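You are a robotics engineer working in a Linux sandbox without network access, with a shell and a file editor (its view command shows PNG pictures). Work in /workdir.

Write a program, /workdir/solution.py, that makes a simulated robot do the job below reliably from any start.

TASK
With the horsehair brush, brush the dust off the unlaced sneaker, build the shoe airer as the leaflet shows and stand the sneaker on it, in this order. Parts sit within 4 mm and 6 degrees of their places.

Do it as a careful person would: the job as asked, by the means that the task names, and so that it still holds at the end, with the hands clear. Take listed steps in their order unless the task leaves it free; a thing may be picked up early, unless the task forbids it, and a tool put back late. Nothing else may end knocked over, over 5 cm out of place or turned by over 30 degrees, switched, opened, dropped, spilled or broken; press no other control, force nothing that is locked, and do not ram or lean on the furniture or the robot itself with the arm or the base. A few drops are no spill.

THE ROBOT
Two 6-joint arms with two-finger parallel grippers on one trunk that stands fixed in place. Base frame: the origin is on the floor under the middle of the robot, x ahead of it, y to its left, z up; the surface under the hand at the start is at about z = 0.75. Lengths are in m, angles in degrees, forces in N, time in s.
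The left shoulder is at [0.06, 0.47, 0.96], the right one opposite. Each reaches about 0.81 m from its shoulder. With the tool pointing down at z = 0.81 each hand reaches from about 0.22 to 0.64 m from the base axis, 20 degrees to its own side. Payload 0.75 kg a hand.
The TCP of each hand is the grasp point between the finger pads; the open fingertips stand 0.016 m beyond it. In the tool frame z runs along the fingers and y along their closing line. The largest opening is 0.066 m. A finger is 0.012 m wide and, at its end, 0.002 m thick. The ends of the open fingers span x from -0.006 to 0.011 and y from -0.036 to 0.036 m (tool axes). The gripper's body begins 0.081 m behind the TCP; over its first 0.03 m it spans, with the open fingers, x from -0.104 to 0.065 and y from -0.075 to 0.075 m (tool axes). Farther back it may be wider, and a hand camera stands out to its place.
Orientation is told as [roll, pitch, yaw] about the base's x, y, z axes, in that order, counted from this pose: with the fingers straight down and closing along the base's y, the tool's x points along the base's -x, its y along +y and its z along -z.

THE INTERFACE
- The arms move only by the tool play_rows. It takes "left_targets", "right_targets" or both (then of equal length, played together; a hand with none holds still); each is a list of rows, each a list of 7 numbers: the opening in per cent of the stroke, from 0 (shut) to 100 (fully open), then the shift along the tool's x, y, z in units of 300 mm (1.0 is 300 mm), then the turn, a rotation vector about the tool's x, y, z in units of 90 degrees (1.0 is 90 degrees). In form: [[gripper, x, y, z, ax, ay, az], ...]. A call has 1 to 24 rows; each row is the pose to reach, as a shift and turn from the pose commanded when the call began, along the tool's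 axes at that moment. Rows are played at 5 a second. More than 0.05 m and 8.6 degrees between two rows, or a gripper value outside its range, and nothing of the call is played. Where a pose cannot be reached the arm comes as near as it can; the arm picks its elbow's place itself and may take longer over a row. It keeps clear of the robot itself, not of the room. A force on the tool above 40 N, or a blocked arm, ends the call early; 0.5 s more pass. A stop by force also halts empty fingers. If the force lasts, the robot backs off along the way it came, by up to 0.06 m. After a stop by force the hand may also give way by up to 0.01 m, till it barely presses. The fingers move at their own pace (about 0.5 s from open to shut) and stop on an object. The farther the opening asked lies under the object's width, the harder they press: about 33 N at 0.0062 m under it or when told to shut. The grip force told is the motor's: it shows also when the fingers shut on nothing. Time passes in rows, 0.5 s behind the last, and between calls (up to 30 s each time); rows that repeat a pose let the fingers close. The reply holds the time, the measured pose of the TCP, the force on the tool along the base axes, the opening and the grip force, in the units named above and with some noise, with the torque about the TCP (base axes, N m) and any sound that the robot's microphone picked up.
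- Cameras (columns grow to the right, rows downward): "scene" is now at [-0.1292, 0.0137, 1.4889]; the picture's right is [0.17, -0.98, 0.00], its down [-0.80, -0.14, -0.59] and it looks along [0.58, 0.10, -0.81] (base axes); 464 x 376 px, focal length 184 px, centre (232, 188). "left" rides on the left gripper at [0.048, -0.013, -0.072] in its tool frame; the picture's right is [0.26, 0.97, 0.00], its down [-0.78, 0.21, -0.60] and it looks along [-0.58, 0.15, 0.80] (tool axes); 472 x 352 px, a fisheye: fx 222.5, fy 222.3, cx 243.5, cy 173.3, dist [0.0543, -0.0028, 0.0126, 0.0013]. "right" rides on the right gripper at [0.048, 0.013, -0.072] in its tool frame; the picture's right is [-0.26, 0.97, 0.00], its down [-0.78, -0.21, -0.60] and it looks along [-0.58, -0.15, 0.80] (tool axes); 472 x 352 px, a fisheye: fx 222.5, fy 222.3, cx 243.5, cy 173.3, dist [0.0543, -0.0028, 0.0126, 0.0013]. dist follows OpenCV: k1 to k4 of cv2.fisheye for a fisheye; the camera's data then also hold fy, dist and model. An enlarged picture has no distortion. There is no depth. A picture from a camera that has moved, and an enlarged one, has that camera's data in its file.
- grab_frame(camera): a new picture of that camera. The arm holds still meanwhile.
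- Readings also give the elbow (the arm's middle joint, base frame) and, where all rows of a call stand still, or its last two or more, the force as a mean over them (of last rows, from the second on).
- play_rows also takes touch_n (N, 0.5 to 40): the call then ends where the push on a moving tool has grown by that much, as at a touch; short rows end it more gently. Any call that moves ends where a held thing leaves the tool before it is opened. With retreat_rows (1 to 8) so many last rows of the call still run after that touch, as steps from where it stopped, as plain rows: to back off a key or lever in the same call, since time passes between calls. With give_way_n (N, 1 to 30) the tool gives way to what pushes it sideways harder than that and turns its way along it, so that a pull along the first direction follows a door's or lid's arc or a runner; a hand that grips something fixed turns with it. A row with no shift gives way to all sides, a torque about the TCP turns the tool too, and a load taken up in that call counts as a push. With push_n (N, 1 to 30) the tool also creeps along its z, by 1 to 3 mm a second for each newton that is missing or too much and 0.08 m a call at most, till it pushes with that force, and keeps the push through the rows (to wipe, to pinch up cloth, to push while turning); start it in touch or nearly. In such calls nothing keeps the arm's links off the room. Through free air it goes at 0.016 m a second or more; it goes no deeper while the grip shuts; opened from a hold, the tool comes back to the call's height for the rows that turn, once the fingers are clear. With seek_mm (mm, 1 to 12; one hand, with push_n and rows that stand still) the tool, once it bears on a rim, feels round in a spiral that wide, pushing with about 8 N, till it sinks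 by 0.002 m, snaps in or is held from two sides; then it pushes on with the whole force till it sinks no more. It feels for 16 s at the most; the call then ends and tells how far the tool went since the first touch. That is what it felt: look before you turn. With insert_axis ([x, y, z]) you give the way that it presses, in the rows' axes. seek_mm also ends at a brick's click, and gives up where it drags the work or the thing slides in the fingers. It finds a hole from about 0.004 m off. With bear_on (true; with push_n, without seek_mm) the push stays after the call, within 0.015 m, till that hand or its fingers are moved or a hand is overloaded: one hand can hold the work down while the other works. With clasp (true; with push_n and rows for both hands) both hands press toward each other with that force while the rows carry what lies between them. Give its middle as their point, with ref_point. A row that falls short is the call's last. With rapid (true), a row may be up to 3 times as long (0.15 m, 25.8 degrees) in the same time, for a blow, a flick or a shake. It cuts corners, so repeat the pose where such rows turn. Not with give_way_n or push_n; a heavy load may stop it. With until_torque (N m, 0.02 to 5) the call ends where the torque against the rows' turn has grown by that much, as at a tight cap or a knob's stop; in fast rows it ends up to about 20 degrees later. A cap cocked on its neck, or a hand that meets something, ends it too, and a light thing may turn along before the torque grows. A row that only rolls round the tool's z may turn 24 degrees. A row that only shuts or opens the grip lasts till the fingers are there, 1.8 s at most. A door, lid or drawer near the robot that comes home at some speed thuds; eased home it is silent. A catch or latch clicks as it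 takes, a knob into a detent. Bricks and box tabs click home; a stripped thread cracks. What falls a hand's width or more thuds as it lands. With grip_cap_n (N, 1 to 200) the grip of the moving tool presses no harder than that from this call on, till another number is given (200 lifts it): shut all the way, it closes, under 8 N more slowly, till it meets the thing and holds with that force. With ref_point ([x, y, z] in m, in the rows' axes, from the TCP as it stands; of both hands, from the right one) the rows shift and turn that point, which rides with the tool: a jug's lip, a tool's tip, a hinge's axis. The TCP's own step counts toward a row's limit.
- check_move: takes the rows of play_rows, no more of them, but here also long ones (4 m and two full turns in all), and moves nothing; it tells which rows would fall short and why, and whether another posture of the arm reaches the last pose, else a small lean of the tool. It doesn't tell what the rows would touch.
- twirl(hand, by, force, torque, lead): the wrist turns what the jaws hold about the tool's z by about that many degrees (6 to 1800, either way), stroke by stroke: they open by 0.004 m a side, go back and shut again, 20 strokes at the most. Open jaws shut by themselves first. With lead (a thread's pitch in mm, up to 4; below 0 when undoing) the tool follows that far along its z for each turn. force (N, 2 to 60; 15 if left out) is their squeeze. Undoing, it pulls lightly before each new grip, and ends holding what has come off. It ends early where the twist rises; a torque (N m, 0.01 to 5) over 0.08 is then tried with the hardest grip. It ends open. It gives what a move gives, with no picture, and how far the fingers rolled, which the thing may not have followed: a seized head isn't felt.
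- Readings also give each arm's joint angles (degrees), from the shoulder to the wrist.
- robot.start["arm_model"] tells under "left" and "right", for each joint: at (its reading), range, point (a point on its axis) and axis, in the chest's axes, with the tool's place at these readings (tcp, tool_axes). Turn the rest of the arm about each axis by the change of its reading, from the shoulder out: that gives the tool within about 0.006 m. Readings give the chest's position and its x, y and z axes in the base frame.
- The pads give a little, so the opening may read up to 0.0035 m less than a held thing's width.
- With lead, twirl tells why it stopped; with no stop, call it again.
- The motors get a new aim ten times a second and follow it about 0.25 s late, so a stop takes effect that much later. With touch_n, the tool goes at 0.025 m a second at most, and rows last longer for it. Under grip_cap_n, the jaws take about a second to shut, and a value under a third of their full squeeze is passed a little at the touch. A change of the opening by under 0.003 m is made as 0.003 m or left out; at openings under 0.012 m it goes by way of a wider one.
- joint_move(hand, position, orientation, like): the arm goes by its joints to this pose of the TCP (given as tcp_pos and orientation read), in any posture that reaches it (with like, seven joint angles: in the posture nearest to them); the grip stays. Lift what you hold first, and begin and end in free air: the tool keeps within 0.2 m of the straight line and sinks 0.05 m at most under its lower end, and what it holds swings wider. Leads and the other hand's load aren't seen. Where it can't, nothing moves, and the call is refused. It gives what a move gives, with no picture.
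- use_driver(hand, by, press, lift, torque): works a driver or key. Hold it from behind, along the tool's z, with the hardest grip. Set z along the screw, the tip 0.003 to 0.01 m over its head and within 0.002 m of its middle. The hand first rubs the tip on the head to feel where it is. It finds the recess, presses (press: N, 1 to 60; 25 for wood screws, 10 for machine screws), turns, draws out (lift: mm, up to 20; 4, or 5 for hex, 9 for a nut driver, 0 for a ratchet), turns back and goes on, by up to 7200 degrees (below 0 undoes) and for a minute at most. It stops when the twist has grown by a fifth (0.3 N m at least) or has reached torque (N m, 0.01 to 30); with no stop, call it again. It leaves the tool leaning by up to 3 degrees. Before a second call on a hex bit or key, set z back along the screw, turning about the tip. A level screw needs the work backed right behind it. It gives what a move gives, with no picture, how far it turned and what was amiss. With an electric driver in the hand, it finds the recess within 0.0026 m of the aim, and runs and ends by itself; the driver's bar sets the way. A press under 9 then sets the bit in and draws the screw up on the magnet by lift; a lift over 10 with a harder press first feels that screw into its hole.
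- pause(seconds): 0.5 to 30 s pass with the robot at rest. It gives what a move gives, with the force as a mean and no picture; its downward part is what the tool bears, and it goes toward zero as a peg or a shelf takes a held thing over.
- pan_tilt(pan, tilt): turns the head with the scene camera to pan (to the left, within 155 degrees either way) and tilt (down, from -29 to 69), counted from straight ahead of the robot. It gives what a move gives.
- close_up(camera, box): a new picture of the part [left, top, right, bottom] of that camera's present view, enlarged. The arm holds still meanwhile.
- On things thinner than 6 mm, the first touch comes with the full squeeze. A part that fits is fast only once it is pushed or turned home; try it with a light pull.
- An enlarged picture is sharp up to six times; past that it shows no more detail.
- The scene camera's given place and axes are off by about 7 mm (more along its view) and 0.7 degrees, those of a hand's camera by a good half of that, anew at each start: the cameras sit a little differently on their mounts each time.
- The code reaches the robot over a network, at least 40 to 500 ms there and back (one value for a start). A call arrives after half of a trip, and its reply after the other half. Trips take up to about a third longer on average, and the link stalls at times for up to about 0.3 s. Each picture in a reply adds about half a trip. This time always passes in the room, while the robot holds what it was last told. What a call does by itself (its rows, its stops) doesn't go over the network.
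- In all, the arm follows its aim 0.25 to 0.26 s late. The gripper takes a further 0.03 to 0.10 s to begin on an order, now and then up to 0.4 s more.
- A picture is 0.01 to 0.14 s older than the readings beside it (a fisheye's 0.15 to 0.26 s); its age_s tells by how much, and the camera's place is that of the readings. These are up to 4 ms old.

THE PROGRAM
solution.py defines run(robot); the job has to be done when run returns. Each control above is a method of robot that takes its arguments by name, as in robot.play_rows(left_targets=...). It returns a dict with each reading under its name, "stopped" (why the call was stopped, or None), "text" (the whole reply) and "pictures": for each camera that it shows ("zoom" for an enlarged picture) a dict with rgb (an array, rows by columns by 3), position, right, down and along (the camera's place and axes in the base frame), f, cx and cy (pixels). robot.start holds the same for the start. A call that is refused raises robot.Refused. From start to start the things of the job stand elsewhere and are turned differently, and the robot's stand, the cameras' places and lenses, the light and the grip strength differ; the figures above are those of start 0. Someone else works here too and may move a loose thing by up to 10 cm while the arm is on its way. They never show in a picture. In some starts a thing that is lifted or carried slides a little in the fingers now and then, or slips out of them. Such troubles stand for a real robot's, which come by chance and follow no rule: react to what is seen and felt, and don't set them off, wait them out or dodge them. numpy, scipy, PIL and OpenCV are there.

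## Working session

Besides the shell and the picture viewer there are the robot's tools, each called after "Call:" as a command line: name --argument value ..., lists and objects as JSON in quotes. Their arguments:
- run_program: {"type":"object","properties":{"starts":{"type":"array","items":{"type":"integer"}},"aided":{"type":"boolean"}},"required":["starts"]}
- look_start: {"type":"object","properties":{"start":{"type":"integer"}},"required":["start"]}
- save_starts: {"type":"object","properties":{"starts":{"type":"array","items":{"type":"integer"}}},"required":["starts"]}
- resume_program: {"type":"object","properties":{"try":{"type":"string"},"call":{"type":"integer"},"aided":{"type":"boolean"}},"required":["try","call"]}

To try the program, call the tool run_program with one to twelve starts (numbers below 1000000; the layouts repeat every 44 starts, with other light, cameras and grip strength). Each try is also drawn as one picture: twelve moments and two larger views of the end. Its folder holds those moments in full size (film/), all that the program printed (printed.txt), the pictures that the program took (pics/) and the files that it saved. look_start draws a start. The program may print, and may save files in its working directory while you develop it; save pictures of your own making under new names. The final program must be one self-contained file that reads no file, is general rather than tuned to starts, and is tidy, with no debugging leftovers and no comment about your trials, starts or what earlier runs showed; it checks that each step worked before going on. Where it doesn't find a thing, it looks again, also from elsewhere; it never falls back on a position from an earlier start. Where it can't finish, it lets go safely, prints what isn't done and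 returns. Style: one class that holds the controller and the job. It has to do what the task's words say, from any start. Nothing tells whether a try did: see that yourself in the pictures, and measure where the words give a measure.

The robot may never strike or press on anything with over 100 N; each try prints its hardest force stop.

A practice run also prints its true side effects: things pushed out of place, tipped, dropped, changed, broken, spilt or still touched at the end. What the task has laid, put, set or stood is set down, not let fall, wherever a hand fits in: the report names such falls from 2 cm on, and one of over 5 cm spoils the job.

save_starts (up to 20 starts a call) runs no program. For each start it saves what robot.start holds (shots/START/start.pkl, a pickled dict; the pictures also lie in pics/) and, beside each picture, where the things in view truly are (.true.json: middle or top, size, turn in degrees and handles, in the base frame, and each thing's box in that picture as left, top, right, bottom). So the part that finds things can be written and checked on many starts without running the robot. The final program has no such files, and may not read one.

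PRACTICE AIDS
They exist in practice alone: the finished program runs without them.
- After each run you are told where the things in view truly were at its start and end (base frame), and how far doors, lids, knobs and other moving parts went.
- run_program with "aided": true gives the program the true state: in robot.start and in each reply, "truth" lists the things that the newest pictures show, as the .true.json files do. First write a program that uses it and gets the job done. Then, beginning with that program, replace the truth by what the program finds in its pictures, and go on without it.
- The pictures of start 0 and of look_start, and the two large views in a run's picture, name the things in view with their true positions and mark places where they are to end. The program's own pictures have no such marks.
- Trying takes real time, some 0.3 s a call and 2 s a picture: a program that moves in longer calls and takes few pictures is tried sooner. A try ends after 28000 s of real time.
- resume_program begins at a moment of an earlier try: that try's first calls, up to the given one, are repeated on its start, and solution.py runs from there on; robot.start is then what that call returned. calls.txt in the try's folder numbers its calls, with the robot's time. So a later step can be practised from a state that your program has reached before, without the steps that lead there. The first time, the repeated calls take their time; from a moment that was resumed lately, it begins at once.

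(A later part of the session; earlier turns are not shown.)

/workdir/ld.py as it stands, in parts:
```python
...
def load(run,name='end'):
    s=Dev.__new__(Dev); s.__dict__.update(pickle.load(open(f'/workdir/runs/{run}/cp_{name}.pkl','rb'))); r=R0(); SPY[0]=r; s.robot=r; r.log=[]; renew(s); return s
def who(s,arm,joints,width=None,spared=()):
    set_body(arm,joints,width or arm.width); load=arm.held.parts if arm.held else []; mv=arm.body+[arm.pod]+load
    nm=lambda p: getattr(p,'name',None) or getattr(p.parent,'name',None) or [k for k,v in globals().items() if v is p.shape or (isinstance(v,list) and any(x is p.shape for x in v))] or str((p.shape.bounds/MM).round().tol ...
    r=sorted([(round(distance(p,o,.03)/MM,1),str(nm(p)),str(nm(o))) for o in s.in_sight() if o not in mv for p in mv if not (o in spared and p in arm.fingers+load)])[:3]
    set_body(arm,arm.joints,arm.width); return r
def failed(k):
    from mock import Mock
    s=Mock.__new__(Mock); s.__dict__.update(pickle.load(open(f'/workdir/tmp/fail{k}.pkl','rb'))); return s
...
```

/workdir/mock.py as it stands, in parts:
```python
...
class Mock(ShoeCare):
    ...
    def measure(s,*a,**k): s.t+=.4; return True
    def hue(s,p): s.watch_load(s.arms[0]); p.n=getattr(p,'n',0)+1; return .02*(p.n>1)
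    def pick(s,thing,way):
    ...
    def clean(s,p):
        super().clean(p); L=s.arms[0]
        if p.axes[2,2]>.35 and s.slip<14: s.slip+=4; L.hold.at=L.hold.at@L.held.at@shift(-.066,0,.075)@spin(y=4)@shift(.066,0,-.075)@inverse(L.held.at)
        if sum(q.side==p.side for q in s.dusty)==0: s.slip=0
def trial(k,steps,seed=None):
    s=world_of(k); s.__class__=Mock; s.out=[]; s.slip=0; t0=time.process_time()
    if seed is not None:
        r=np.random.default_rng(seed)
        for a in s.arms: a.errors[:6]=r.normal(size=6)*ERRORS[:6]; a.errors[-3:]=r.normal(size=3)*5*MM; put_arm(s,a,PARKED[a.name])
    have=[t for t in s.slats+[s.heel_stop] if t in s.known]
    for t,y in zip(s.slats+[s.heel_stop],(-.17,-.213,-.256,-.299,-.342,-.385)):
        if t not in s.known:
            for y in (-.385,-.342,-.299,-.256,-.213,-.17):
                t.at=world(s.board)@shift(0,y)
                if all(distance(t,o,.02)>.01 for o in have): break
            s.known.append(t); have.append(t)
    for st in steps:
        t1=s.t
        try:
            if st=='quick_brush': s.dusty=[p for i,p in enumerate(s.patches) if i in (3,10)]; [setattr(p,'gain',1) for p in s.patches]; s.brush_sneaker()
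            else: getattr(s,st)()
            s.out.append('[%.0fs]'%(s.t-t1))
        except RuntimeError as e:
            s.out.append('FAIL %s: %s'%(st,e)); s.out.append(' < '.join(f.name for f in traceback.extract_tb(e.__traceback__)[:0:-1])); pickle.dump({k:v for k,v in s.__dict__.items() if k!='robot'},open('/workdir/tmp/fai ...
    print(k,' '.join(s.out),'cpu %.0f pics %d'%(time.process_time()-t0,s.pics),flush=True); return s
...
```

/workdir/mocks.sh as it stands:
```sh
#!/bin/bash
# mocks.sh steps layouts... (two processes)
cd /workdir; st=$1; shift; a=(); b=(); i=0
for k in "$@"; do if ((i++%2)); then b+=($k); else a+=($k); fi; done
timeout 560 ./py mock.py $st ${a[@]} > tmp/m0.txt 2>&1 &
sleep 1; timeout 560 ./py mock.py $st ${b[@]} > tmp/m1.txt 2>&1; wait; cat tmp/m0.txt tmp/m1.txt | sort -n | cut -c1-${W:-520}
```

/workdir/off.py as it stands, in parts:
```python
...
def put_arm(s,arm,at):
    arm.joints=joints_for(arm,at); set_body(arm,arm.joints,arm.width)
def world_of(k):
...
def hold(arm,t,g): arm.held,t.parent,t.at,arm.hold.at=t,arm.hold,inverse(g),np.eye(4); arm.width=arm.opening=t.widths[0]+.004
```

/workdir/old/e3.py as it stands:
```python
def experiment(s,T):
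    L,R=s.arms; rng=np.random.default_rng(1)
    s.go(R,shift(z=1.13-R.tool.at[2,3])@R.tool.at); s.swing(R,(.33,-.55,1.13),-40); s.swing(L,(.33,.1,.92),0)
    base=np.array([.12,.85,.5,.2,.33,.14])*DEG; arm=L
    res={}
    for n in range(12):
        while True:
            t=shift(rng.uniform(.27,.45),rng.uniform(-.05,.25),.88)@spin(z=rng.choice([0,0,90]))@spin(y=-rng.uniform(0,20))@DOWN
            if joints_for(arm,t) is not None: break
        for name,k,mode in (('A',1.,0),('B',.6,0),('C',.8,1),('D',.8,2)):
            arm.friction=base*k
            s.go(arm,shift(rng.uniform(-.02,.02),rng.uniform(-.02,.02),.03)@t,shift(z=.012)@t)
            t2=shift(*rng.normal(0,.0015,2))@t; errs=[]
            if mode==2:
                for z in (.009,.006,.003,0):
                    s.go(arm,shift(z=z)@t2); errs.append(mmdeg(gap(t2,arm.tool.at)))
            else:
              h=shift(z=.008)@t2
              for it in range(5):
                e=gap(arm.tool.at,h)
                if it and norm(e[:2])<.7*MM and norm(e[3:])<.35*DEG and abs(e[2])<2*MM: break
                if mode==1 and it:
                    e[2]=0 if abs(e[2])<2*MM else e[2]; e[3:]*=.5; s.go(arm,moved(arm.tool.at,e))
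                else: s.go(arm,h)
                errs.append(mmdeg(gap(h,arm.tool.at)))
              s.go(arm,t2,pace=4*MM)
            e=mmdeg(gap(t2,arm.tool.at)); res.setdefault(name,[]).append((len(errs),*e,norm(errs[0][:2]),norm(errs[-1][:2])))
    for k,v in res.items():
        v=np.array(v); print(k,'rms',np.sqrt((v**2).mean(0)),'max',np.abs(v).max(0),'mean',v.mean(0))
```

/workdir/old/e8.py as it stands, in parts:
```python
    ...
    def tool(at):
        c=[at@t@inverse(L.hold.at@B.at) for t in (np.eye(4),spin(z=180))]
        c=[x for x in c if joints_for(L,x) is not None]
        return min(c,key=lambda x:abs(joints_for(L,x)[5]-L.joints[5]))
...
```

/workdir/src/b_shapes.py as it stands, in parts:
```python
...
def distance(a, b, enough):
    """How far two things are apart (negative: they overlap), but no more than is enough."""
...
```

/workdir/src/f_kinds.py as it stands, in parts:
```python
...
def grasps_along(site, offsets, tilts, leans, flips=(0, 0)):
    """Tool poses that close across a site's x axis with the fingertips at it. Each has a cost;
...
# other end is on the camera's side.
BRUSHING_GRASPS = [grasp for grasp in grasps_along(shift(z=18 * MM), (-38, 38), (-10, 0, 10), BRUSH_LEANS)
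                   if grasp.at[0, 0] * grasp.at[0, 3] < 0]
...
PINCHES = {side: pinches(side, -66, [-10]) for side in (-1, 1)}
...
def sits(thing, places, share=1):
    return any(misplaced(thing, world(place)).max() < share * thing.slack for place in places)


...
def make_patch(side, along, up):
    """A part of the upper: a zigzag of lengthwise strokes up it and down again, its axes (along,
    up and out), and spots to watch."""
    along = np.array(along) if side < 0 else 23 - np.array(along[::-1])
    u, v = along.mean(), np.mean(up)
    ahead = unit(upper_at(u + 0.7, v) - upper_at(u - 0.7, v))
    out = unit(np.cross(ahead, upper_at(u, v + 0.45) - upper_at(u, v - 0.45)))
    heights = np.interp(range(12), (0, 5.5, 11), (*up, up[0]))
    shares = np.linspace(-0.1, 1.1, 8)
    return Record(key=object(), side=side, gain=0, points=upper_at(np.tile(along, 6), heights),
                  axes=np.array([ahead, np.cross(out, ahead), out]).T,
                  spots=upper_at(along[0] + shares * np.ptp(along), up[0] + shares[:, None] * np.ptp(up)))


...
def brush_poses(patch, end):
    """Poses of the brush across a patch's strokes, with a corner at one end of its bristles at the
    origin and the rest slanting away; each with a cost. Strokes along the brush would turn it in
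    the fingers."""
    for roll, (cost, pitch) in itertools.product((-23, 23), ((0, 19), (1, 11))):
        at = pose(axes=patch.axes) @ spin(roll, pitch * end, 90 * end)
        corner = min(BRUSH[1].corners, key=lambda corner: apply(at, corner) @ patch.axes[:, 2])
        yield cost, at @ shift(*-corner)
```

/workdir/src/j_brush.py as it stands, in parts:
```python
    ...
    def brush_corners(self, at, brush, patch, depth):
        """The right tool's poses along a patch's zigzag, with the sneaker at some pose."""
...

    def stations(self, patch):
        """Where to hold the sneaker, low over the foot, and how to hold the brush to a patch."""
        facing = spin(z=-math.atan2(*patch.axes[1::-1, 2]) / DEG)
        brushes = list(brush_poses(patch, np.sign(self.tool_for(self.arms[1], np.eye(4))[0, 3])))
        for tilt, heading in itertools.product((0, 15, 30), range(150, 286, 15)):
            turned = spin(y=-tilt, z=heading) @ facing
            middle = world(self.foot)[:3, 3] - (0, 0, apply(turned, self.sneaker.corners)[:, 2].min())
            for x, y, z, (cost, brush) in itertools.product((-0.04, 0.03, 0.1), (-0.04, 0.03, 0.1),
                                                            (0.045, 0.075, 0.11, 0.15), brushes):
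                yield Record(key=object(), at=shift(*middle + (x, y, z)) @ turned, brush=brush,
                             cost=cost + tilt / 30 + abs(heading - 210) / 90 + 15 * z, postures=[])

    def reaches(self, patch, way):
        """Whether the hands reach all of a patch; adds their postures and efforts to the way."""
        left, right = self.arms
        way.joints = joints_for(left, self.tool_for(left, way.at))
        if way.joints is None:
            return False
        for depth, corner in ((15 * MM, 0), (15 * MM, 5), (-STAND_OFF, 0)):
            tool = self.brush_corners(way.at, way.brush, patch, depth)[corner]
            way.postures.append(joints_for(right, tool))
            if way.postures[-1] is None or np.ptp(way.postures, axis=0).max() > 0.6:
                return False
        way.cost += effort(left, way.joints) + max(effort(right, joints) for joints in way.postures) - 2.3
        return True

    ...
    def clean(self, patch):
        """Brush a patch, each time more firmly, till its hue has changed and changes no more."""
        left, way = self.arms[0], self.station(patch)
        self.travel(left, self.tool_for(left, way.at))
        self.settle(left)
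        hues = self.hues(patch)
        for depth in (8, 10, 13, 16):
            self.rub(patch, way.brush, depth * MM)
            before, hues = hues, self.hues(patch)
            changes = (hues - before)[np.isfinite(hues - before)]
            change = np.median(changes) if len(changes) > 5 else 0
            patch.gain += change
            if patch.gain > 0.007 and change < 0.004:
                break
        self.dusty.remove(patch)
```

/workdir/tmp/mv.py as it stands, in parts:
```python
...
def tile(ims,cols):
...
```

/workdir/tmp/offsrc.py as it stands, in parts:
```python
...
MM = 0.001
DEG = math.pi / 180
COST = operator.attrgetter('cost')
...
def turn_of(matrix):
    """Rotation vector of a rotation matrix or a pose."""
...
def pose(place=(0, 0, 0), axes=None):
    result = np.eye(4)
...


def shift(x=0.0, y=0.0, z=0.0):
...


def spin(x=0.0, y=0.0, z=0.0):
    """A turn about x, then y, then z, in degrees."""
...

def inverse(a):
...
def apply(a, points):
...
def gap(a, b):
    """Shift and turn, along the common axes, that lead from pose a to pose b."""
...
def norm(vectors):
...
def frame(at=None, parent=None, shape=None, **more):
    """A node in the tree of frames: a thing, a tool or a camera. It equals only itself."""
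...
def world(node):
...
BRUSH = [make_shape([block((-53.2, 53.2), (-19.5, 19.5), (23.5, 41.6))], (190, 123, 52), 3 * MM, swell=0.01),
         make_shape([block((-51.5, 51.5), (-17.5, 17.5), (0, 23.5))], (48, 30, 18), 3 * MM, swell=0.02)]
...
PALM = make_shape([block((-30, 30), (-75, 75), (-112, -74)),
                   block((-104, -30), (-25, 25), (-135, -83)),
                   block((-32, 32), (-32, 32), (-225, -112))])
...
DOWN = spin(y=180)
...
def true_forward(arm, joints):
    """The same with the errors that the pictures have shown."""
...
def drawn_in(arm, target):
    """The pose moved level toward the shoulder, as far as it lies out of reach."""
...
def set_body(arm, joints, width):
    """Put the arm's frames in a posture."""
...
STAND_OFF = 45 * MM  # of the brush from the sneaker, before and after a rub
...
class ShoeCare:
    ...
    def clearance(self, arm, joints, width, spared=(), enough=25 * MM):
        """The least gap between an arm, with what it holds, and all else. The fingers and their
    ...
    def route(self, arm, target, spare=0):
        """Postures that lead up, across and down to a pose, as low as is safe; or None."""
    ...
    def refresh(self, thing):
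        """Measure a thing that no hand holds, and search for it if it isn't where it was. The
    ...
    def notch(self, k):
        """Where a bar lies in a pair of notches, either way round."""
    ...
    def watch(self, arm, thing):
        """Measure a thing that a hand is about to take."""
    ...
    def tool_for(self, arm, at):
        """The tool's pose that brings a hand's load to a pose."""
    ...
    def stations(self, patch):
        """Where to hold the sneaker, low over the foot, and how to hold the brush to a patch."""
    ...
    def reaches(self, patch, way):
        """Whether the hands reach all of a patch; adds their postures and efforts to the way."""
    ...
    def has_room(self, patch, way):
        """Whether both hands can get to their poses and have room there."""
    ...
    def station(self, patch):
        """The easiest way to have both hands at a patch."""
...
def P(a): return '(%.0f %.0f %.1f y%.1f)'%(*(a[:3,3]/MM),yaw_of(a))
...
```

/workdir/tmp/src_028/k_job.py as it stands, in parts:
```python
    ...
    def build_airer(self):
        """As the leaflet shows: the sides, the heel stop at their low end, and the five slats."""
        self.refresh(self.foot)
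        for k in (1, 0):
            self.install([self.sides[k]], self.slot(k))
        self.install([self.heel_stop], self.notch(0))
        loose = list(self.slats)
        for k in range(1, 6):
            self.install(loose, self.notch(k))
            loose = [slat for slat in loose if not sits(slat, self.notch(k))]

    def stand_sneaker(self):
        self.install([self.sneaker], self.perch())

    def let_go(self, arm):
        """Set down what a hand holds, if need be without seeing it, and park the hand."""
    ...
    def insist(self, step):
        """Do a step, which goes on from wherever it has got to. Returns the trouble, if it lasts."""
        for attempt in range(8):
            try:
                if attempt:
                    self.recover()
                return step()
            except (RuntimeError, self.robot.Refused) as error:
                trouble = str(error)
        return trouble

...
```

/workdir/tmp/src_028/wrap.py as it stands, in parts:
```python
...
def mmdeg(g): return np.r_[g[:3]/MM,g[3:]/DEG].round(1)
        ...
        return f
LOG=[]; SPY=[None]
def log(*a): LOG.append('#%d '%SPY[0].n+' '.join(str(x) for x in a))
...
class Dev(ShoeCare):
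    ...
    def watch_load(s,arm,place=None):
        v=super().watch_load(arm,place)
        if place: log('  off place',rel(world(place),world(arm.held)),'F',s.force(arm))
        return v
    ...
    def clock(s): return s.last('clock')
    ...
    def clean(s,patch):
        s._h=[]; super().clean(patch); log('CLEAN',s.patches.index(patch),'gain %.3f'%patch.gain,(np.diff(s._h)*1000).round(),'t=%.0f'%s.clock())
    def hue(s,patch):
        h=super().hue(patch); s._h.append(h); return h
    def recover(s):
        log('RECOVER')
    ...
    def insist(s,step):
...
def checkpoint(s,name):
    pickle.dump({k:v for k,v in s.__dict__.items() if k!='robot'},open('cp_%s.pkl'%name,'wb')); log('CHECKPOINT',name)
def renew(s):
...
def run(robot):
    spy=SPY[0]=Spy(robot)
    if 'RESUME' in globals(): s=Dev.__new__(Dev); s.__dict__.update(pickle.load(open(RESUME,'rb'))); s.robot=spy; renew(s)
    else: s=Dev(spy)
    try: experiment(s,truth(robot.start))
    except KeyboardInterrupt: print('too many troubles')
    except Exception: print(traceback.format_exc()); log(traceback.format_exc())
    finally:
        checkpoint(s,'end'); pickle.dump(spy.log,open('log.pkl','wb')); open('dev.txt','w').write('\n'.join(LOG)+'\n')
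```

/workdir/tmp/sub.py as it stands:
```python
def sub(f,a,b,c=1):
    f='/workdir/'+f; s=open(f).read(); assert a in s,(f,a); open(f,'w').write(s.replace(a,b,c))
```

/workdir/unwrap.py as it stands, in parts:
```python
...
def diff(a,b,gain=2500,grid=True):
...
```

```bash
cd /workdir; cat > tmp/st3.py <<'E'
from ld import *
k,side=eval(sys.argv[1])
s=world_of(k); L,R=s.arms; K=s.sneaker
g=grasps_along(shift(z=18*MM),[38],[0],[])[0]; hold(R,s.brush,g.at); rest=drawn_in(R,world(s.board)@shift(-.02,-.31,.17)@DOWN); put_arm(s,R,rest)
pg=min(PINCHES[-side],key=COST); hold(L,K,pg.at); put_arm(s,L,drawn_in(L,s.tool_for(L,world(s.board)@shift(.15,.2,.09)@spin(z=90*side))))
print(R.joints/DEG)
for p in [p for p in s.patches if p.side==side]:
    w=s.station(p); nl=len(s.route(L,s.tool_for(L,w.at))); L.joints=w.joints; set_body(L,L.joints,L.width); z=true_forward(R,w.postures[-1])[0]
    path=s.route(R,z); T=[true_forward(R,q)[0] for q in path]
    print(nl,len(path),'top %.0f'%(max(t[2,3] for t in T)*1000),P(z),(w.postures[-1]/DEG).round(),'rot %.0f'%(norm(gap(rest,z)[3:])/DEG))
E
(./py tmp/st3.py "(3,-1)" > tmp/o0.txt &); ./py tmp/st3.py "(3,1)"; sleep 25; cat tmp/o0.txt
```

```text
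[ 31.64  -9.2  127.02   0.03  62.23  31.57]
9 12 top 1002 (266 -36 1002.3 y-130.6) [ 81.  14.  94. -48.  64.  60.] rot 60
5 15 top 995 (289 -46 995.2 y-108.2) [ 76.   7. 111. -65.  42.  62.] rot 77
9 21 top 926 (377 -78 914.8 y-86.7) [ 33.  31.  88.  56.  69. -95.] rot 111
8 23 top 939 (306 -43 938.7 y-118.5) [  37.   30.  103.   86.   73. -110.] rot 117
8 21 top 926 (321 -83 915.7 y-80.8) [ 38.  22. 102.  57.  62. -99.] rot 113
4 18 top 928 (279 -80 928.4 y-85.6) [ 44.  18. 101.  45.  63. -78.] rot 106
7 19 top 926 (260 -117 918.2 y-88.1) [ 41.  13. 113.  50.  61. -86.] rot 105
10 16 top 985 (112 68 984.9 y-143.3) [86. 19. 83. -4. 50. 47.] rot 49
8 21 top 926 (337 -85 924.5 y-74.6) [ 37.  22.  97.  50.  63. -96.] rot 115
9 14 top 976 (169 26 976.0 y-116.6) [ 94.  28.  78. -48.  78.  54.] rot 70
13 20 top 926 (309 -107 922.6 y-59.1) [ 47.  25.  84.  19.  81. -80.] rot 124
3 21 top 931 (271 -102 931.3 y-56.5) [ 58.  20.  87.   6.  79. -68.] rot 124
```

```bash
cd /workdir; cat tmp/o0.txt; cat > /tmp/e.py <<'E'
from sub import sub
sub('src/f_kinds.py','''    """A part of the upper: a zigzag of lengthwise strokes up it and down again, its axes (along,
    up and out), and spots to watch."""''','''    """A part of the upper: lengthwise strokes that zigzag up and down it, its axes (along, up and
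    out), and spots to watch."""''')
sub('src/f_kinds.py','''    heights = np.interp(range(12), (0, 5.5, 11), (*up, up[0]))
''','''    heights = np.interp(range(18), (0, 4, 8.5, 13, 17), (*up, *up, up[0]))
''')
sub('src/f_kinds.py','np.tile(along, 6)','np.tile(along, 9)')
sub('src/j_brush.py','((15 * MM, 0), (15 * MM, 5), (-STAND_OFF, 0))','((15 * MM, 0), (15 * MM, 13), (-STAND_OFF, 0))')
sub('src/j_brush.py','''        """Brush a patch, each time more firmly, till its hue has changed and changes no more."""
        left, way''','''        """Brush a patch, each time more firmly, till its hue has changed much at once, or has
        changed and changes no more."""
        if max(norm(turn_of(arm.hold.at)) for arm in self.arms) > 28 * DEG:
            raise RuntimeError('the brush or the sneaker has turned in the fingers')
        left, way''')
sub('src/j_brush.py','''        for depth in (8, 10, 13, 16):''','''        for depth in (9, 11, 13, 16):''')
sub('src/j_brush.py','''            if patch.gain > 0.007 and change < 0.004:''','''            if change > 0.02 or change < 0.004 and patch.gain > 0.008:''')
sub('src/k_job.py','''            loose = [slat for slat in loose if not sits(slat, self.notch(k))]
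''','''            loose = [slat for slat in loose if not sits(slat, self.notch(k))]
        for bar in self.slats + [self.heel_stop]:
            self.refresh(bar)
            if not any(sits(bar, self.notch(k)) for k in range(6)):
                raise RuntimeError('the %s has left its notches' % bar.name)
''')
sub('src/k_job.py','range(8):','range(12):')
sub('wrap.py','''        s._h=[]; super().clean(patch); log('CLEAN',s.patches.index(patch),'gain %.3f'%patch.gain,(np.diff(s._h)*1000).round(),'t=%.0f'%s.clock())
    def hue(s,patch):
        h=super().hue(patch); s._h.append(h); return h
''','''        s._h=[]; super().clean(patch); d=np.diff(s._h,axis=0).reshape(len(s._h)-1,-1)
        log('CLEAN',s.patches.index(patch),'gain %.3f'%patch.gain,(np.nanmedian(d,1)*1000).round(),np.isfinite(d).sum(1),'holds',*[mmdeg(gap(np.eye(4),a.hold.at)).round() for a in s.arms],'t=%.0f'%s.clock())
    def hues(s,p):
        h=super().hues(p); s._h.append(h); v=s._v
        HV.append(dict(kind='hue',n=s.robot.n,patch=s.patches.index(p),rgb=v.rgb.astype(np.uint8),f=v.f,centre=v.centre,at=inverse(world(s.sneaker))@world(v.camera),world=world(s.sneaker),hold=s.arms[0].hold.at,tool=s.arms[0].tool.at,g=s.sneaker.at))
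        return h
    def rub(s,p,b,d):
        R=s.arms[1]; e=dict(kind='rub',n=s.robot.n,patch=s.patches.index(p),brush=b,depth=d,hold=R.hold.at.copy(),g=s.brush.at,world=world(s.sneaker),errors=R.errors.copy()); HV.append(e); super().rub(p,b,d); e['hold2']=R.hold.at.copy(); e['n2']=s.robot.n
    def station(s,p):
        t0=_time.process_time(); w=super().station(p); log('STATION',s.patches.index(p),'cost %.1f'%w.cost,P(w.at),'%.0fs'%(_time.process_time()-t0)); return w
''')
sub('wrap.py','''        v=super().watch_load(arm,place)
''','''        v=s._v=super().watch_load(arm,place)
''')
sub('wrap.py','LOG=[]; SPY=[None]','LOG=[]; SPY=[None]; HV=[]')
sub('wrap.py',"""checkpoint(s,'end'); pickle.dump(spy.log""","""checkpoint(s,'end'); pickle.dump(HV,open('hv.pkl','wb')); pickle.dump(spy.log""")
sub('wrap.py',"if k!='robot'},open('cp_","if k not in('robot','_v')},open('cp_")
sub('mock.py',"    def hue(s,p): s.watch_load(s.arms[0]); p.n=getattr(p,'n',0)+1; return .02*(p.n>1)","    def hues(s,p): s.watch_load(s.arms[0]); p.n=getattr(p,'n',0)+1; return np.full(9,.03*(p.n>1))")
sub('mock.py',"if i in (3,10)]","if i in (8,20)]")
sub('mock.py',"if p.axes[2,2]>.35 and s.slip<14:","if p.axes[2,2]>.35 and s.slip<22:")
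E
PYTHONPATH=tmp python3 /tmp/e.py; ./mocks.sh b 11 9
```

```text
[ 31.64  -9.2  127.02   0.03  62.23  31.57]
31 14 top 980 (137 -45 980.2 y-151.9) [103.  20.  97. -59.  84. 105.] rot 62
8 17 top 967 (219 35 946.9 y178.0) [ 91.  26. 101. -84.  58. 131.] rot 68
6 16 top 966 (241 -74 915.1 y-133.1) [ 87.  16. 122. -83.  56. 115.] rot 69
6 12 top 954 (234 -9 953.6 y-148.7) [ 88.  27.  88. -57.  74.  90.] rot 57
9 15 top 946 (259 -33 888.4 y-156.9) [ 87.  30. 102. -73.  65. 118.] rot 62
6 17 top 1026 (261 5 892.9 y177.6) [ 86.  42.  78. -60.  80. 115.] rot 59
8 18 top 926 (291 -100 896.8 y-141.9) [  80.   20.  131. -109.   59.  146.] rot 76
5 14 top 926 (272 -74 912.4 y-127.6) [ 86.  26. 110. -78.  71. 109.] rot 73
7 18 top 926 (299 -45 891.7 y-179.5) [ 83.  34. 109. -94.  70. 144.] rot 77
6 13 top 946 (257 -147 915.1 y-155.9) [ 84.   9. 126. -68.  59. 114.] rot 56
4 12 top 926 (285 -191 916.6 y-136.8) [ 71.  -3. 136. -67.  41.  86.] rot 57
13 11 top 926 (285 -45 908.6 y-156.9) [ 79.  25.  96. -51.  62.  88.] rot 47
15 14 top 926 (298 -101 894.2 y-169.2) [ 77.  18. 118. -73.  52. 121.] rot 54
8 16 top 926 (391 -96 915.0 y-123.2) [ 31.  28.  90.  53.  66. -61.] rot 81
5 14 top 926 (322 -167 923.5 y-134.7) [ 32.   9. 115.  45.  56. -45.] rot 62
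9 9 top 936 (301 -165 936.0 y-164.5) [ 35.   1. 122.  47.  48. -12.] rot 42
9 brush:R2/lean8 sneak:L37/lean-28 >220,220 sneak:L13 >220,220 sneak:L15 >190,220 [832s] cpu 164 pics 110
11 brush:L9 >0,-60 brush:R3 sneak:L13 FAIL brush_sneaker: the brush does not reach a part of the sneaker station < clean < clean < brush_sneaker cpu 76 pics 32
```

```bash
cd /workdir; cat > tmp/st4.py <<'E'
from ld import *
import collections
s=failed(int(sys.argv[1])) if sys.argv[1].isdigit() else load(sys.argv[1],sys.argv[2]); L,R=s.arms; K=s.sneaker
print([s.patches.index(p) for p in s.dusty],mmdeg(gap(DOWN,inverse(R.hold.at@s.brush.at))),mmdeg(gap(DOWN,inverse(L.hold.at@K.at))))
side=-np.sign(inverse(K.at)[1,3]); p=[p for p in s.dusty if p.side==side][0]; print(s.patches.index(p))
c=collections.Counter(); n=0
for w in sorted(s.stations(p),key=COST):
    if not s.reaches(p,w): c['reach' if w.joints is not None else 'lreach']+=1; continue
    if s.clearance(L,w.joints,L.width)<15*MM: c['left']+=1; continue
    set_body(L,w.joints,L.width)
    r=min(who(s,R,q,R.width,K.parts)[0] for q in w.postures); set_body(L,L.joints,L.width)
    c[(r[1],r[2],round(r[0]/3)*3)]+=1; n+=1
    if r[0]>10: print(r,P(w.at),s.has_room(p,w))
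    if n>100: break
for x in c.most_common(12): print(x)
E
./py tmp/st4.py 11
```

```text
[5, 6, 7, 8, 9, 10, 11, 12, 13, 14, 15, 16, 17, 18, 19, 20, 21, 22, 23, 24, 25, 26, 27] [45.2  0.  35.8  0.  10.   0. ] [-64.6  35.3  79.    9.2  -9.3   7.7]
5
('reach', 513)
('left', 65)
(('[[-104.0, -75.0, -225.0], [32.0, 75.0, -74.0]]', '[[-104.0, -75.0, -225.0], [32.0, 75.0, -74.0]]', -3), 47)
(('[[-104.0, -75.0, -225.0], [32.0, 75.0, -74.0]]', '[[-104.0, -75.0, -225.0], [32.0, 75.0, -74.0]]', -6), 27)
(('brush', '[[-300.0, -600.0, 770.0], [178.0, 600.0, 842.0]]', -9), 5)
(('brush', '[[-300.0, -600.0, 770.0], [178.0, 600.0, 842.0]]', -36), 4)
(('brush', '[[-300.0, -600.0, 770.0], [178.0, 600.0, 842.0]]', -30), 3)
(('brush', '[[-300.0, -600.0, 770.0], [178.0, 600.0, 842.0]]', -15), 3)
(('brush', '[[-300.0, -600.0, 770.0], [178.0, 600.0, 842.0]]', -33), 2)
(('brush', '[[-300.0, -600.0, 770.0], [178.0, 600.0, 842.0]]', -18), 2)
(('brush', '[[-300.0, -600.0, 770.0], [178.0, 600.0, 842.0]]', -6), 2)
(('brush', '[[-300.0, -600.0, 770.0], [178.0, 600.0, 842.0]]', -3), 2)
```

```bash
cd /workdir; cat > /tmp/e.py <<'E'
from sub import sub
sub('src/f_kinds.py','''    for roll, (cost, pitch) in itertools.product((-23, 23), ((0, 19), (1, 11))):
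        at = pose(axes=patch.axes) @ spin(roll, pitch * end, 90 * end)
        corner = min(BRUSH[1].corners, key=lambda corner: apply(at, corner) @ patch.axes[:, 2])
        yield cost, at @ shift(*-corner)
''','''    for roll, pitch, yaw in itertools.product((-23, 23), (19, 11, 4), (0, -30, 30)):
        at = pose(axes=patch.axes) @ spin(roll, pitch * end, 90 * end + yaw)
        corner = min(BRUSH[1].corners, key=lambda corner: apply(at, corner) @ patch.axes[:, 2])
        yield Record(cost=((19 - pitch) / 9) ** 2 + abs(yaw) / 25, at=at @ shift(*-corner))
''')
sub('src/j_brush.py','''    def stations(self, patch):
        """Where to hold the sneaker, low over the foot, and how to hold the brush to a patch."""
        facing = spin(z=-math.atan2(*patch.axes[1::-1, 2]) / DEG)
        brushes = list(brush_poses(patch, np.sign(self.tool_for(self.arms[1], np.eye(4))[0, 3])))
''','''    def brush_choices(self, patch):
        """The best ways to hold the brush to a patch that keep the hands apart."""
        left, right = self.arms
        choices = []
        for brush in brush_poses(patch, np.sign(self.tool_for(right, np.eye(4))[0, 3])):
            tools = self.brush_corners(world(self.sneaker), brush.at, patch, 15 * MM)[4:6]
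            if all(distance(frame(tool, None, PALM), part, 20 * MM) > 15 * MM
                   for tool in tools for part in left.body[:-1] + self.sneaker.parts):
                choices.append(brush)
        return sorted(choices, key=COST)[:8]

    def stations(self, patch):
        """Where to hold the sneaker, low over the foot, and how to hold the brush to a patch."""
        facing, brushes = spin(z=-math.atan2(*patch.axes[1::-1, 2]) / DEG), self.brush_choices(patch)
''')
sub('src/j_brush.py','''            for x, y, z, (cost, brush) in itertools.product((-0.04, 0.03, 0.1), (-0.04, 0.03, 0.1),
                                                            (0.045, 0.075, 0.11, 0.15), brushes):
                yield Record(key=object(), at=shift(*middle + (x, y, z)) @ turned, brush=brush,
                             cost=cost + tilt / 30 + abs(heading - 210) / 90 + 15 * z, postures=[])
''','''            for x, y, z, brush in itertools.product((-0.04, 0.03, 0.1), (-0.04, 0.03, 0.1),
                                                    (0.045, 0.075, 0.11, 0.15), brushes):
                yield Record(at=shift(*middle + (x, y, z)) @ turned, brush=brush.at, postures=[],
                             cost=brush.cost + tilt / 30 + abs(heading - 210) / 90 + 15 * z)
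''')
E
PYTHONPATH=tmp python3 /tmp/e.py; cat > tmp/q.py <<'E'
from ld import *
s=world_of(3); L,R=s.arms; K=s.sneaker
for side in (-1,1):
  for tilt,slip in ((-10,0),(10,0),(25,0),(10,20)):
    g=grasps_along(shift(z=18*MM),[38],[tilt],[])[0]; hold(R,s.brush,g.at)
    pg=min(PINCHES[-side],key=COST); hold(L,K,pg.at); L.hold.at=L.held.at@shift(-.066,0,.075)@spin(y=slip)@shift(.066,0,-.075)@inverse(L.held.at); t0=time.time()
    print(side,tilt,slip,' '.join('%s:%d'%('%.1f'%c[0].cost if c else '-',len(c)) for c in [s.brush_choices(p) for p in s.patches if p.side==side]),'%.1f'%(time.time()-t0))
E
./py tmp/q.py;  ./mocks.sh b 11 17
```

```text
-1 -10 0 0.0:8 0.0:8 0.0:8 0.0:8 0.0:8 0.0:8 0.0:8 0.0:8 0.0:8 0.0:8 0.0:8 0.0:8 0.0:8 0.0:8 0.0:8 0.0:8 0.5
-1 10 0 0.0:8 0.0:8 0.0:8 0.0:8 0.0:8 2.0:6 0.0:8 0.0:8 0.0:8 0.0:8 0.0:8 0.0:8 0.0:8 0.0:6 0.0:6 0.0:8 0.5
-1 25 0 0.8:5 1.2:4 0.0:8 1.2:8 1.2:8 -:0 0.0:8 2.0:2 0.0:8 0.0:8 0.0:8 0.0:8 0.8:6 1.2:3 0.8:5 0.0:6 0.5
-1 10 20 0.8:6 1.2:3 0.8:8 1.2:7 0.0:8 0.8:6 0.0:8 0.0:8 0.0:8 0.0:8 0.0:8 0.0:8 0.0:8 0.0:8 0.0:8 0.0:8 0.5
1 -10 0 0.0:8 0.0:8 0.0:8 0.0:8 0.0:8 0.0:8 0.0:8 0.0:8 0.0:8 0.0:8 0.0:8 0.0:8 0.3
1 10 0 0.0:8 0.8:8 0.0:8 0.0:8 0.0:8 0.0:8 0.0:8 0.0:8 0.0:8 0.0:8 0.0:8 0.0:8 0.2
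1 25 0 2.0:3 4.0:1 0.8:8 1.2:6 0.0:8 0.0:8 0.0:8 0.0:8 0.0:8 0.0:8 0.0:8 0.0:8 0.2
1 10 20 0.0:8 0.0:8 0.0:8 0.0:8 0.0:8 0.0:8 0.0:8 0.0:8 0.0:8 0.0:8 0.0:8 0.0:8 0.6
11 brush:L9 >0,-60 brush:R3 sneak:L13 >190,220 sneak:L16 >190,220 [781s] cpu 237 pics 113
17 brush:L15/lean16 >0,-60 brush:R2 sneak:L22/lean-28 >220,220 sneak:L15 >190,220 [791s] cpu 137 pics 113
```

```bash
cd /workdir; sed -i 's/(-38, 38), (-10, 0, 10), BRUSH_LEANS/(-38, 38), (-12, -3, 6), BRUSH_LEANS/' src/f_kinds.py; cat > x3.py <<'E'
MAX_TROUBLES=5; MAX_CLOCK=2900
def experiment(s,T):
    for step in (s.prepare,s.brush_sneaker,s.return_brush,s.build_airer,s.stand_sneaker):
        t=s.insist(step)
        if t: print(t); return
    print('done',s.clock())
E
./mocks.sh q 3 5 12 19; ./mk.sh x3.py; rm -rf tmp/src_029; cp -r src tmp/src_029; cp wrap.py x3.py tmp/src_029/
```

```text
3 brush:R2 sneak:L13 >220,220 sneak:L15 >190,220 [153s] cpu 40 pics 26
5 brush:R2 sneak:L37/lean-28 >220,220 sneak:L13 >220,220 sneak:L15 >190,220 [190s] cpu 48 pics 32
12 brush:L8 >0,-60 brush:R3 sneak:L14 >220,220 sneak:L15 >190,220 [190s] cpu 80 pics 35
19 brush:R14/lean-22 >0,-60 brush:R2 sneak:L15 >220,220 sneak:L15 >190,220 [182s] cpu 34 pics 35
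1781 solution.py
```

Call:
run_program --starts '[223,231,237,229]' --aided true

```text
start 223: the program ran to its end; ended at 2540 s after 969 calls; force stops 0; side effects: none; picture: runs/029_start223/film.png
truly, at the start (base frame, m): horsehair brush middle [0.49, -0.107, 0.771], turned -72.0 degrees; unlaced sneaker middle [0.524, 0.118, 0.814], turned -86.0 degrees; notched airer side middle [0.265, 0.26, 0.794], turned -90.0 degrees; notched airer side middle [0.365, 0.26, 0.794], turned -90.0 degrees; heel stop middle [0.315, -0.4, 0.777], turned -90.0 degrees; airer slat middle [0.315, -0.357, 0.763], turned -90.0 degrees; airer slat middle [0.304, -0.314, 0.763], turned -94.0 degrees; airer slat middle [0.315, -0.271, 0.763], turned -90.0 degrees; airer slat middle [0.315, -0.228, 0.763], turned -90.0 degrees; airer slat middle [0.315, -0.185, 0.763], turned -90.0 degrees; airer foot middle [0.315, -0.015, 0.765], turned -90.0 degrees; airer parts board middle [0.315, -0.015, 0.759], turned -90.0 degrees; shoe stacker middle [0.591, -0.295, 0.824], turned -92.0 degrees; laced sneaker middle [0.582, -0.293, 0.805], turned 6.0 degrees; small spray bottle trigger middle [0.475, -0.615, 0.93], turned to -0.0 degrees (shut 0.0, open 20.0); tin lid middle [0.53, -0.485, 0.767], turned -80.0 degrees
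truly, at the end (base frame, m): horsehair brush middle [0.49, -0.104, 0.771], turned -72.0 degrees; unlaced sneaker middle [0.318, -0.041, 0.894], turned -90.0 degrees; notched airer side middle [0.258, -0.015, 0.798], turned -90.0 degrees; notched airer side middle [0.375, -0.016, 0.798], turned -90.0 degrees; heel stop middle [0.315, 0.094, 0.816], turned -90.0 degrees; airer slat middle [0.318, -0.125, 0.833], turned -91.0 degrees; airer slat middle [0.317, -0.082, 0.827], turned -91.0 degrees; airer slat middle [0.318, -0.038, 0.821], turned -91.0 degrees; airer slat middle [0.317, 0.006, 0.814], turned -91.0 degrees; airer slat middle [0.317, 0.05, 0.808], turned -91.0 degrees; small spray bottle trigger middle [0.475, -0.615, 0.93], turned to -0.0 degrees (shut 0.0, open 20.0); leaflet middle [0.31, -0.64, 0.883], turned -90.0 degrees; small spray bottle middle [0.505, -0.61, 0.862], turned 10.0 degrees; tin lid middle [0.53, -0.485, 0.767], turned -80.0 degrees
truly, parts that move: small spray bottle trigger turns from 0 (shut) to 20 (open) degrees: -0 at the start, -0 to -0 on the way, -0 at the end; shoe dryer switch turns from -8 (shut) to 8 (open) degrees: -8 at the start, -8 to -8 on the way, -8 at the end
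solution.py:1715: RuntimeWarning: All-NaN slice encountered
  log('CLEAN',s.patches.index(patch),'gain %.3f'%patch.gain,(np.nanmedian(d,1)*1000).round(),np.isfinite(d).sum(1),'holds',*[mmdeg(gap(np.eye(4),a.hold.at)).round() for a in s.arms],'t=%.0f'%s.clock())
done 2540.0

start 231: the program ran to its end; ended at 2024 s after 763 calls; force stops 0; side effects: none; picture: runs/029_start231/film.png
truly, at the start (base frame, m): horsehair brush middle [0.485, 0.055, 0.771], turned -88.0 degrees; unlaced sneaker middle [0.511, 0.273, 0.814], turned -89.0 degrees; notched airer side middle [0.265, 0.46, 0.794], turned -90.0 degrees; notched airer side middle [0.365, 0.46, 0.794], turned -90.0 degrees; heel stop middle [0.315, -0.2, 0.777], turned -90.0 degrees; airer slat middle [0.315, -0.157, 0.763], turned -90.0 degrees; airer slat middle [0.315, -0.114, 0.763], turned -90.0 degrees; airer slat middle [0.315, -0.071, 0.763], turned -90.0 degrees; airer slat middle [0.315, -0.028, 0.763], turned -90.0 degrees; airer slat middle [0.315, 0.015, 0.763], turned -90.0 degrees; shoe stacker middle [0.591, -0.095, 0.824], turned -92.0 degrees; airer foot middle [0.315, 0.185, 0.765], turned -90.0 degrees; airer parts board middle [0.315, 0.185, 0.759], turned -90.0 degrees; laced sneaker middle [0.582, -0.093, 0.805], turned 6.0 degrees; tin lid middle [0.53, -0.285, 0.767], turned -80.0 degrees; microfibre cloth middle [0.67, 0.053, 0.762], its own corners [[0.602, -0.001, 0.757], [0.682, 0.115, 0.768], [0.786, 0.076, 0.752], [0.646, 0.141, 0.768]], 44% lying open
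truly, at the end (base frame, m): horsehair brush middle [0.486, 0.054, 0.771], turned -88.0 degrees; unlaced sneaker middle [0.32, 0.158, 0.894], turned -91.0 degrees; notched airer side middle [0.258, 0.185, 0.798], turned -90.0 degrees; notched airer side middle [0.374, 0.185, 0.798], turned -90.0 degrees; heel stop middle [0.315, 0.294, 0.816], turned -90.0 degrees; airer slat middle [0.316, 0.075, 0.833], turned -90.0 degrees; airer slat middle [0.317, 0.118, 0.827], turned -90.0 degrees; airer slat middle [0.317, 0.162, 0.821], turned -90.0 degrees; airer slat middle [0.318, 0.206, 0.814], turned -90.0 degrees; airer slat middle [0.318, 0.251, 0.808], turned -90.0 degrees; small spray bottle trigger middle [0.475, -0.415, 0.93], turned to -0.0 degrees (shut 0.0, open 20.0); leaflet middle [0.31, -0.442, 0.883], turned -90.0 degrees; small spray bottle middle [0.505, -0.41, 0.862], turned 10.0 degrees; shoe dryer switch middle [0.599, -0.585, 0.845], turned to -8.0 degrees (shut -8.0, open 8.0)
truly, parts that move: small spray bottle trigger turns from 0 (shut) to 20 (open) degrees: -0 at the start, -0 to -0 on the way, -0 at the end; shoe dryer switch turns from -8 (shut) to 8 (open) degrees: -8 at the start, -8 to -8 on the way, -8 at the end
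done 2024.2

start 237: the program ran to its end; ended at 456 s after 207 calls; force stops 0; side effects: none; picture: runs/029_start237/film.png
truly, at the start (base frame, m): horsehair brush middle [0.587, -0.017, 0.771], turned -86.0 degrees; unlaced sneaker middle [0.651, 0.27, 0.814], turned 89.0 degrees; notched airer side middle [0.365, 0.36, 0.794], turned -90.0 degrees; notched airer side middle [0.465, 0.36, 0.794], turned -90.0 degrees; heel stop middle [0.415, -0.3, 0.777], turned -90.0 degrees; airer slat middle [0.415, -0.257, 0.763], turned -90.0 degrees; airer slat middle [0.415, -0.214, 0.763], turned -90.0 degrees; airer slat middle [0.415, -0.171, 0.763], turned -90.0 degrees; airer slat middle [0.415, -0.128, 0.763], turned -90.0 degrees; airer slat middle [0.415, -0.085, 0.763], turned -90.0 degrees; airer foot middle [0.415, 0.085, 0.765], turned -90.0 degrees; airer parts board middle [0.415, 0.085, 0.759], turned -90.0 degrees; shoe stacker middle [0.691, -0.195, 0.824], turned -92.0 degrees; laced sneaker middle [0.682, -0.193, 0.805], turned 6.0 degrees; leaflet middle [0.41, -0.54, 0.883], turned -90.0 degrees
truly, at the end (base frame, m): horsehair brush middle [0.568, -0.023, 0.77], turned -102.0 degrees; unlaced sneaker middle [0.651, 0.27, 0.814], turned 89.0 degrees; notched airer side middle [0.365, 0.36, 0.794], turned -90.0 degrees; notched airer side middle [0.465, 0.36, 0.794], turned -90.0 degrees; heel stop middle [0.415, -0.3, 0.777], turned -90.0 degrees; airer slat middle [0.415, -0.257, 0.763], turned -90.0 degrees; airer slat middle [0.415, -0.214, 0.763], turned -90.0 degrees; airer slat middle [0.415, -0.171, 0.763], turned -90.0 degrees; airer slat middle [0.415, -0.128, 0.763], turned -90.0 degrees; airer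 slat middle [0.415, -0.085, 0.763], turned -90.0 degrees; leaflet middle [0.41, -0.54, 0.883], turned -90.0 degrees; small spray bottle middle [0.605, -0.51, 0.862], turned 10.0 degrees
truly, parts that move: small spray bottle trigger turns from 0 (shut) to 20 (open) degrees: -0 at the start, -0 to -0 on the way, -0 at the end
too many troubles

start 229: the program ran to its end; ended at 1392 s after 473 calls; force stops 0; side effects: hair brush does not stay where it was left; picture: runs/029_start229/film.png
truly, at the start (base frame, m): horsehair brush middle [0.51, -0.096, 0.771], turned -81.0 degrees; unlaced sneaker middle [0.538, 0.137, 0.814], turned 101.0 degrees; notched airer side middle [0.265, 0.31, 0.794], turned -90.0 degrees; notched airer side middle [0.365, 0.31, 0.794], turned -90.0 degrees; heel stop middle [0.315, -0.35, 0.777], turned -90.0 degrees; airer slat middle [0.315, -0.307, 0.763], turned -90.0 degrees; airer slat middle [0.315, -0.264, 0.763], turned -90.0 degrees; airer slat middle [0.416, -0.206, 0.763], turned -5.0 degrees; airer slat middle [0.315, -0.178, 0.763], turned -90.0 degrees; airer slat middle [0.315, -0.135, 0.763], turned -90.0 degrees; airer foot middle [0.315, 0.035, 0.765], turned -90.0 degrees; airer parts board middle [0.315, 0.035, 0.759], turned -90.0 degrees; small spray bottle trigger middle [0.475, -0.565, 0.93], turned to -0.0 degrees (shut 0.0, open 20.0); shoe stacker middle [0.591, -0.245, 0.824], turned -92.0 degrees; laced sneaker middle [0.582, -0.243, 0.805], turned 6.0 degrees; tin lid middle [0.53, -0.435, 0.767], turned -80.0 degrees
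truly, at the end (base frame, m): horsehair brush middle [0.515, -0.097, 0.813], turned -80.0 degrees; unlaced sneaker middle [0.505, 0.256, 0.814], turned -91.0 degrees; notched airer side middle [0.265, 0.31, 0.794], turned -90.0 degrees; notched airer side middle [0.365, 0.31, 0.794], turned -90.0 degrees; heel stop middle [0.315, -0.35, 0.777], turned -90.0 degrees; airer slat middle [0.315, -0.307, 0.763], turned -90.0 degrees; airer slat middle [0.315, -0.264, 0.763], turned -90.0 degrees; airer slat middle [0.416, -0.206, 0.763], turned -5.0 degrees; airer slat middle [0.315, -0.178, 0.763], turned -90.0 degrees; airer slat middle [0.315, -0.135, 0.763], turned -90.0 degrees; microfibre cloth middle [0.67, -0.097, 0.762], its own corners [[0.602, -0.151, 0.757], [0.682, -0.035, 0.768], [0.786, -0.074, 0.752], [0.646, -0.009, 0.768]], 44% lying open; laced sneaker middle [0.582, -0.243, 0.805], turned 6.0 degrees; shoe stacker middle [0.591, -0.245, 0.824], turned -92.0 degrees; airer foot middle [0.315, 0.035, 0.765], turned -90.0 degrees; airer parts board middle [0.315, 0.035, 0.759], turned -90.0 degrees; foam polishing pad middle [0.625, -0.415, 0.764], turned -10.0 degrees
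truly, parts that move: small spray bottle trigger turns from 0 (shut) to 20 (open) degrees: -0 at the start, -0 to -0 on the way, -0 at the end; shoe dryer switch turns from -8 (shut) to 8 (open) degrees: -8 at the start, -8 to -8 on the way, -8 at the end
no free way for the right hand
```

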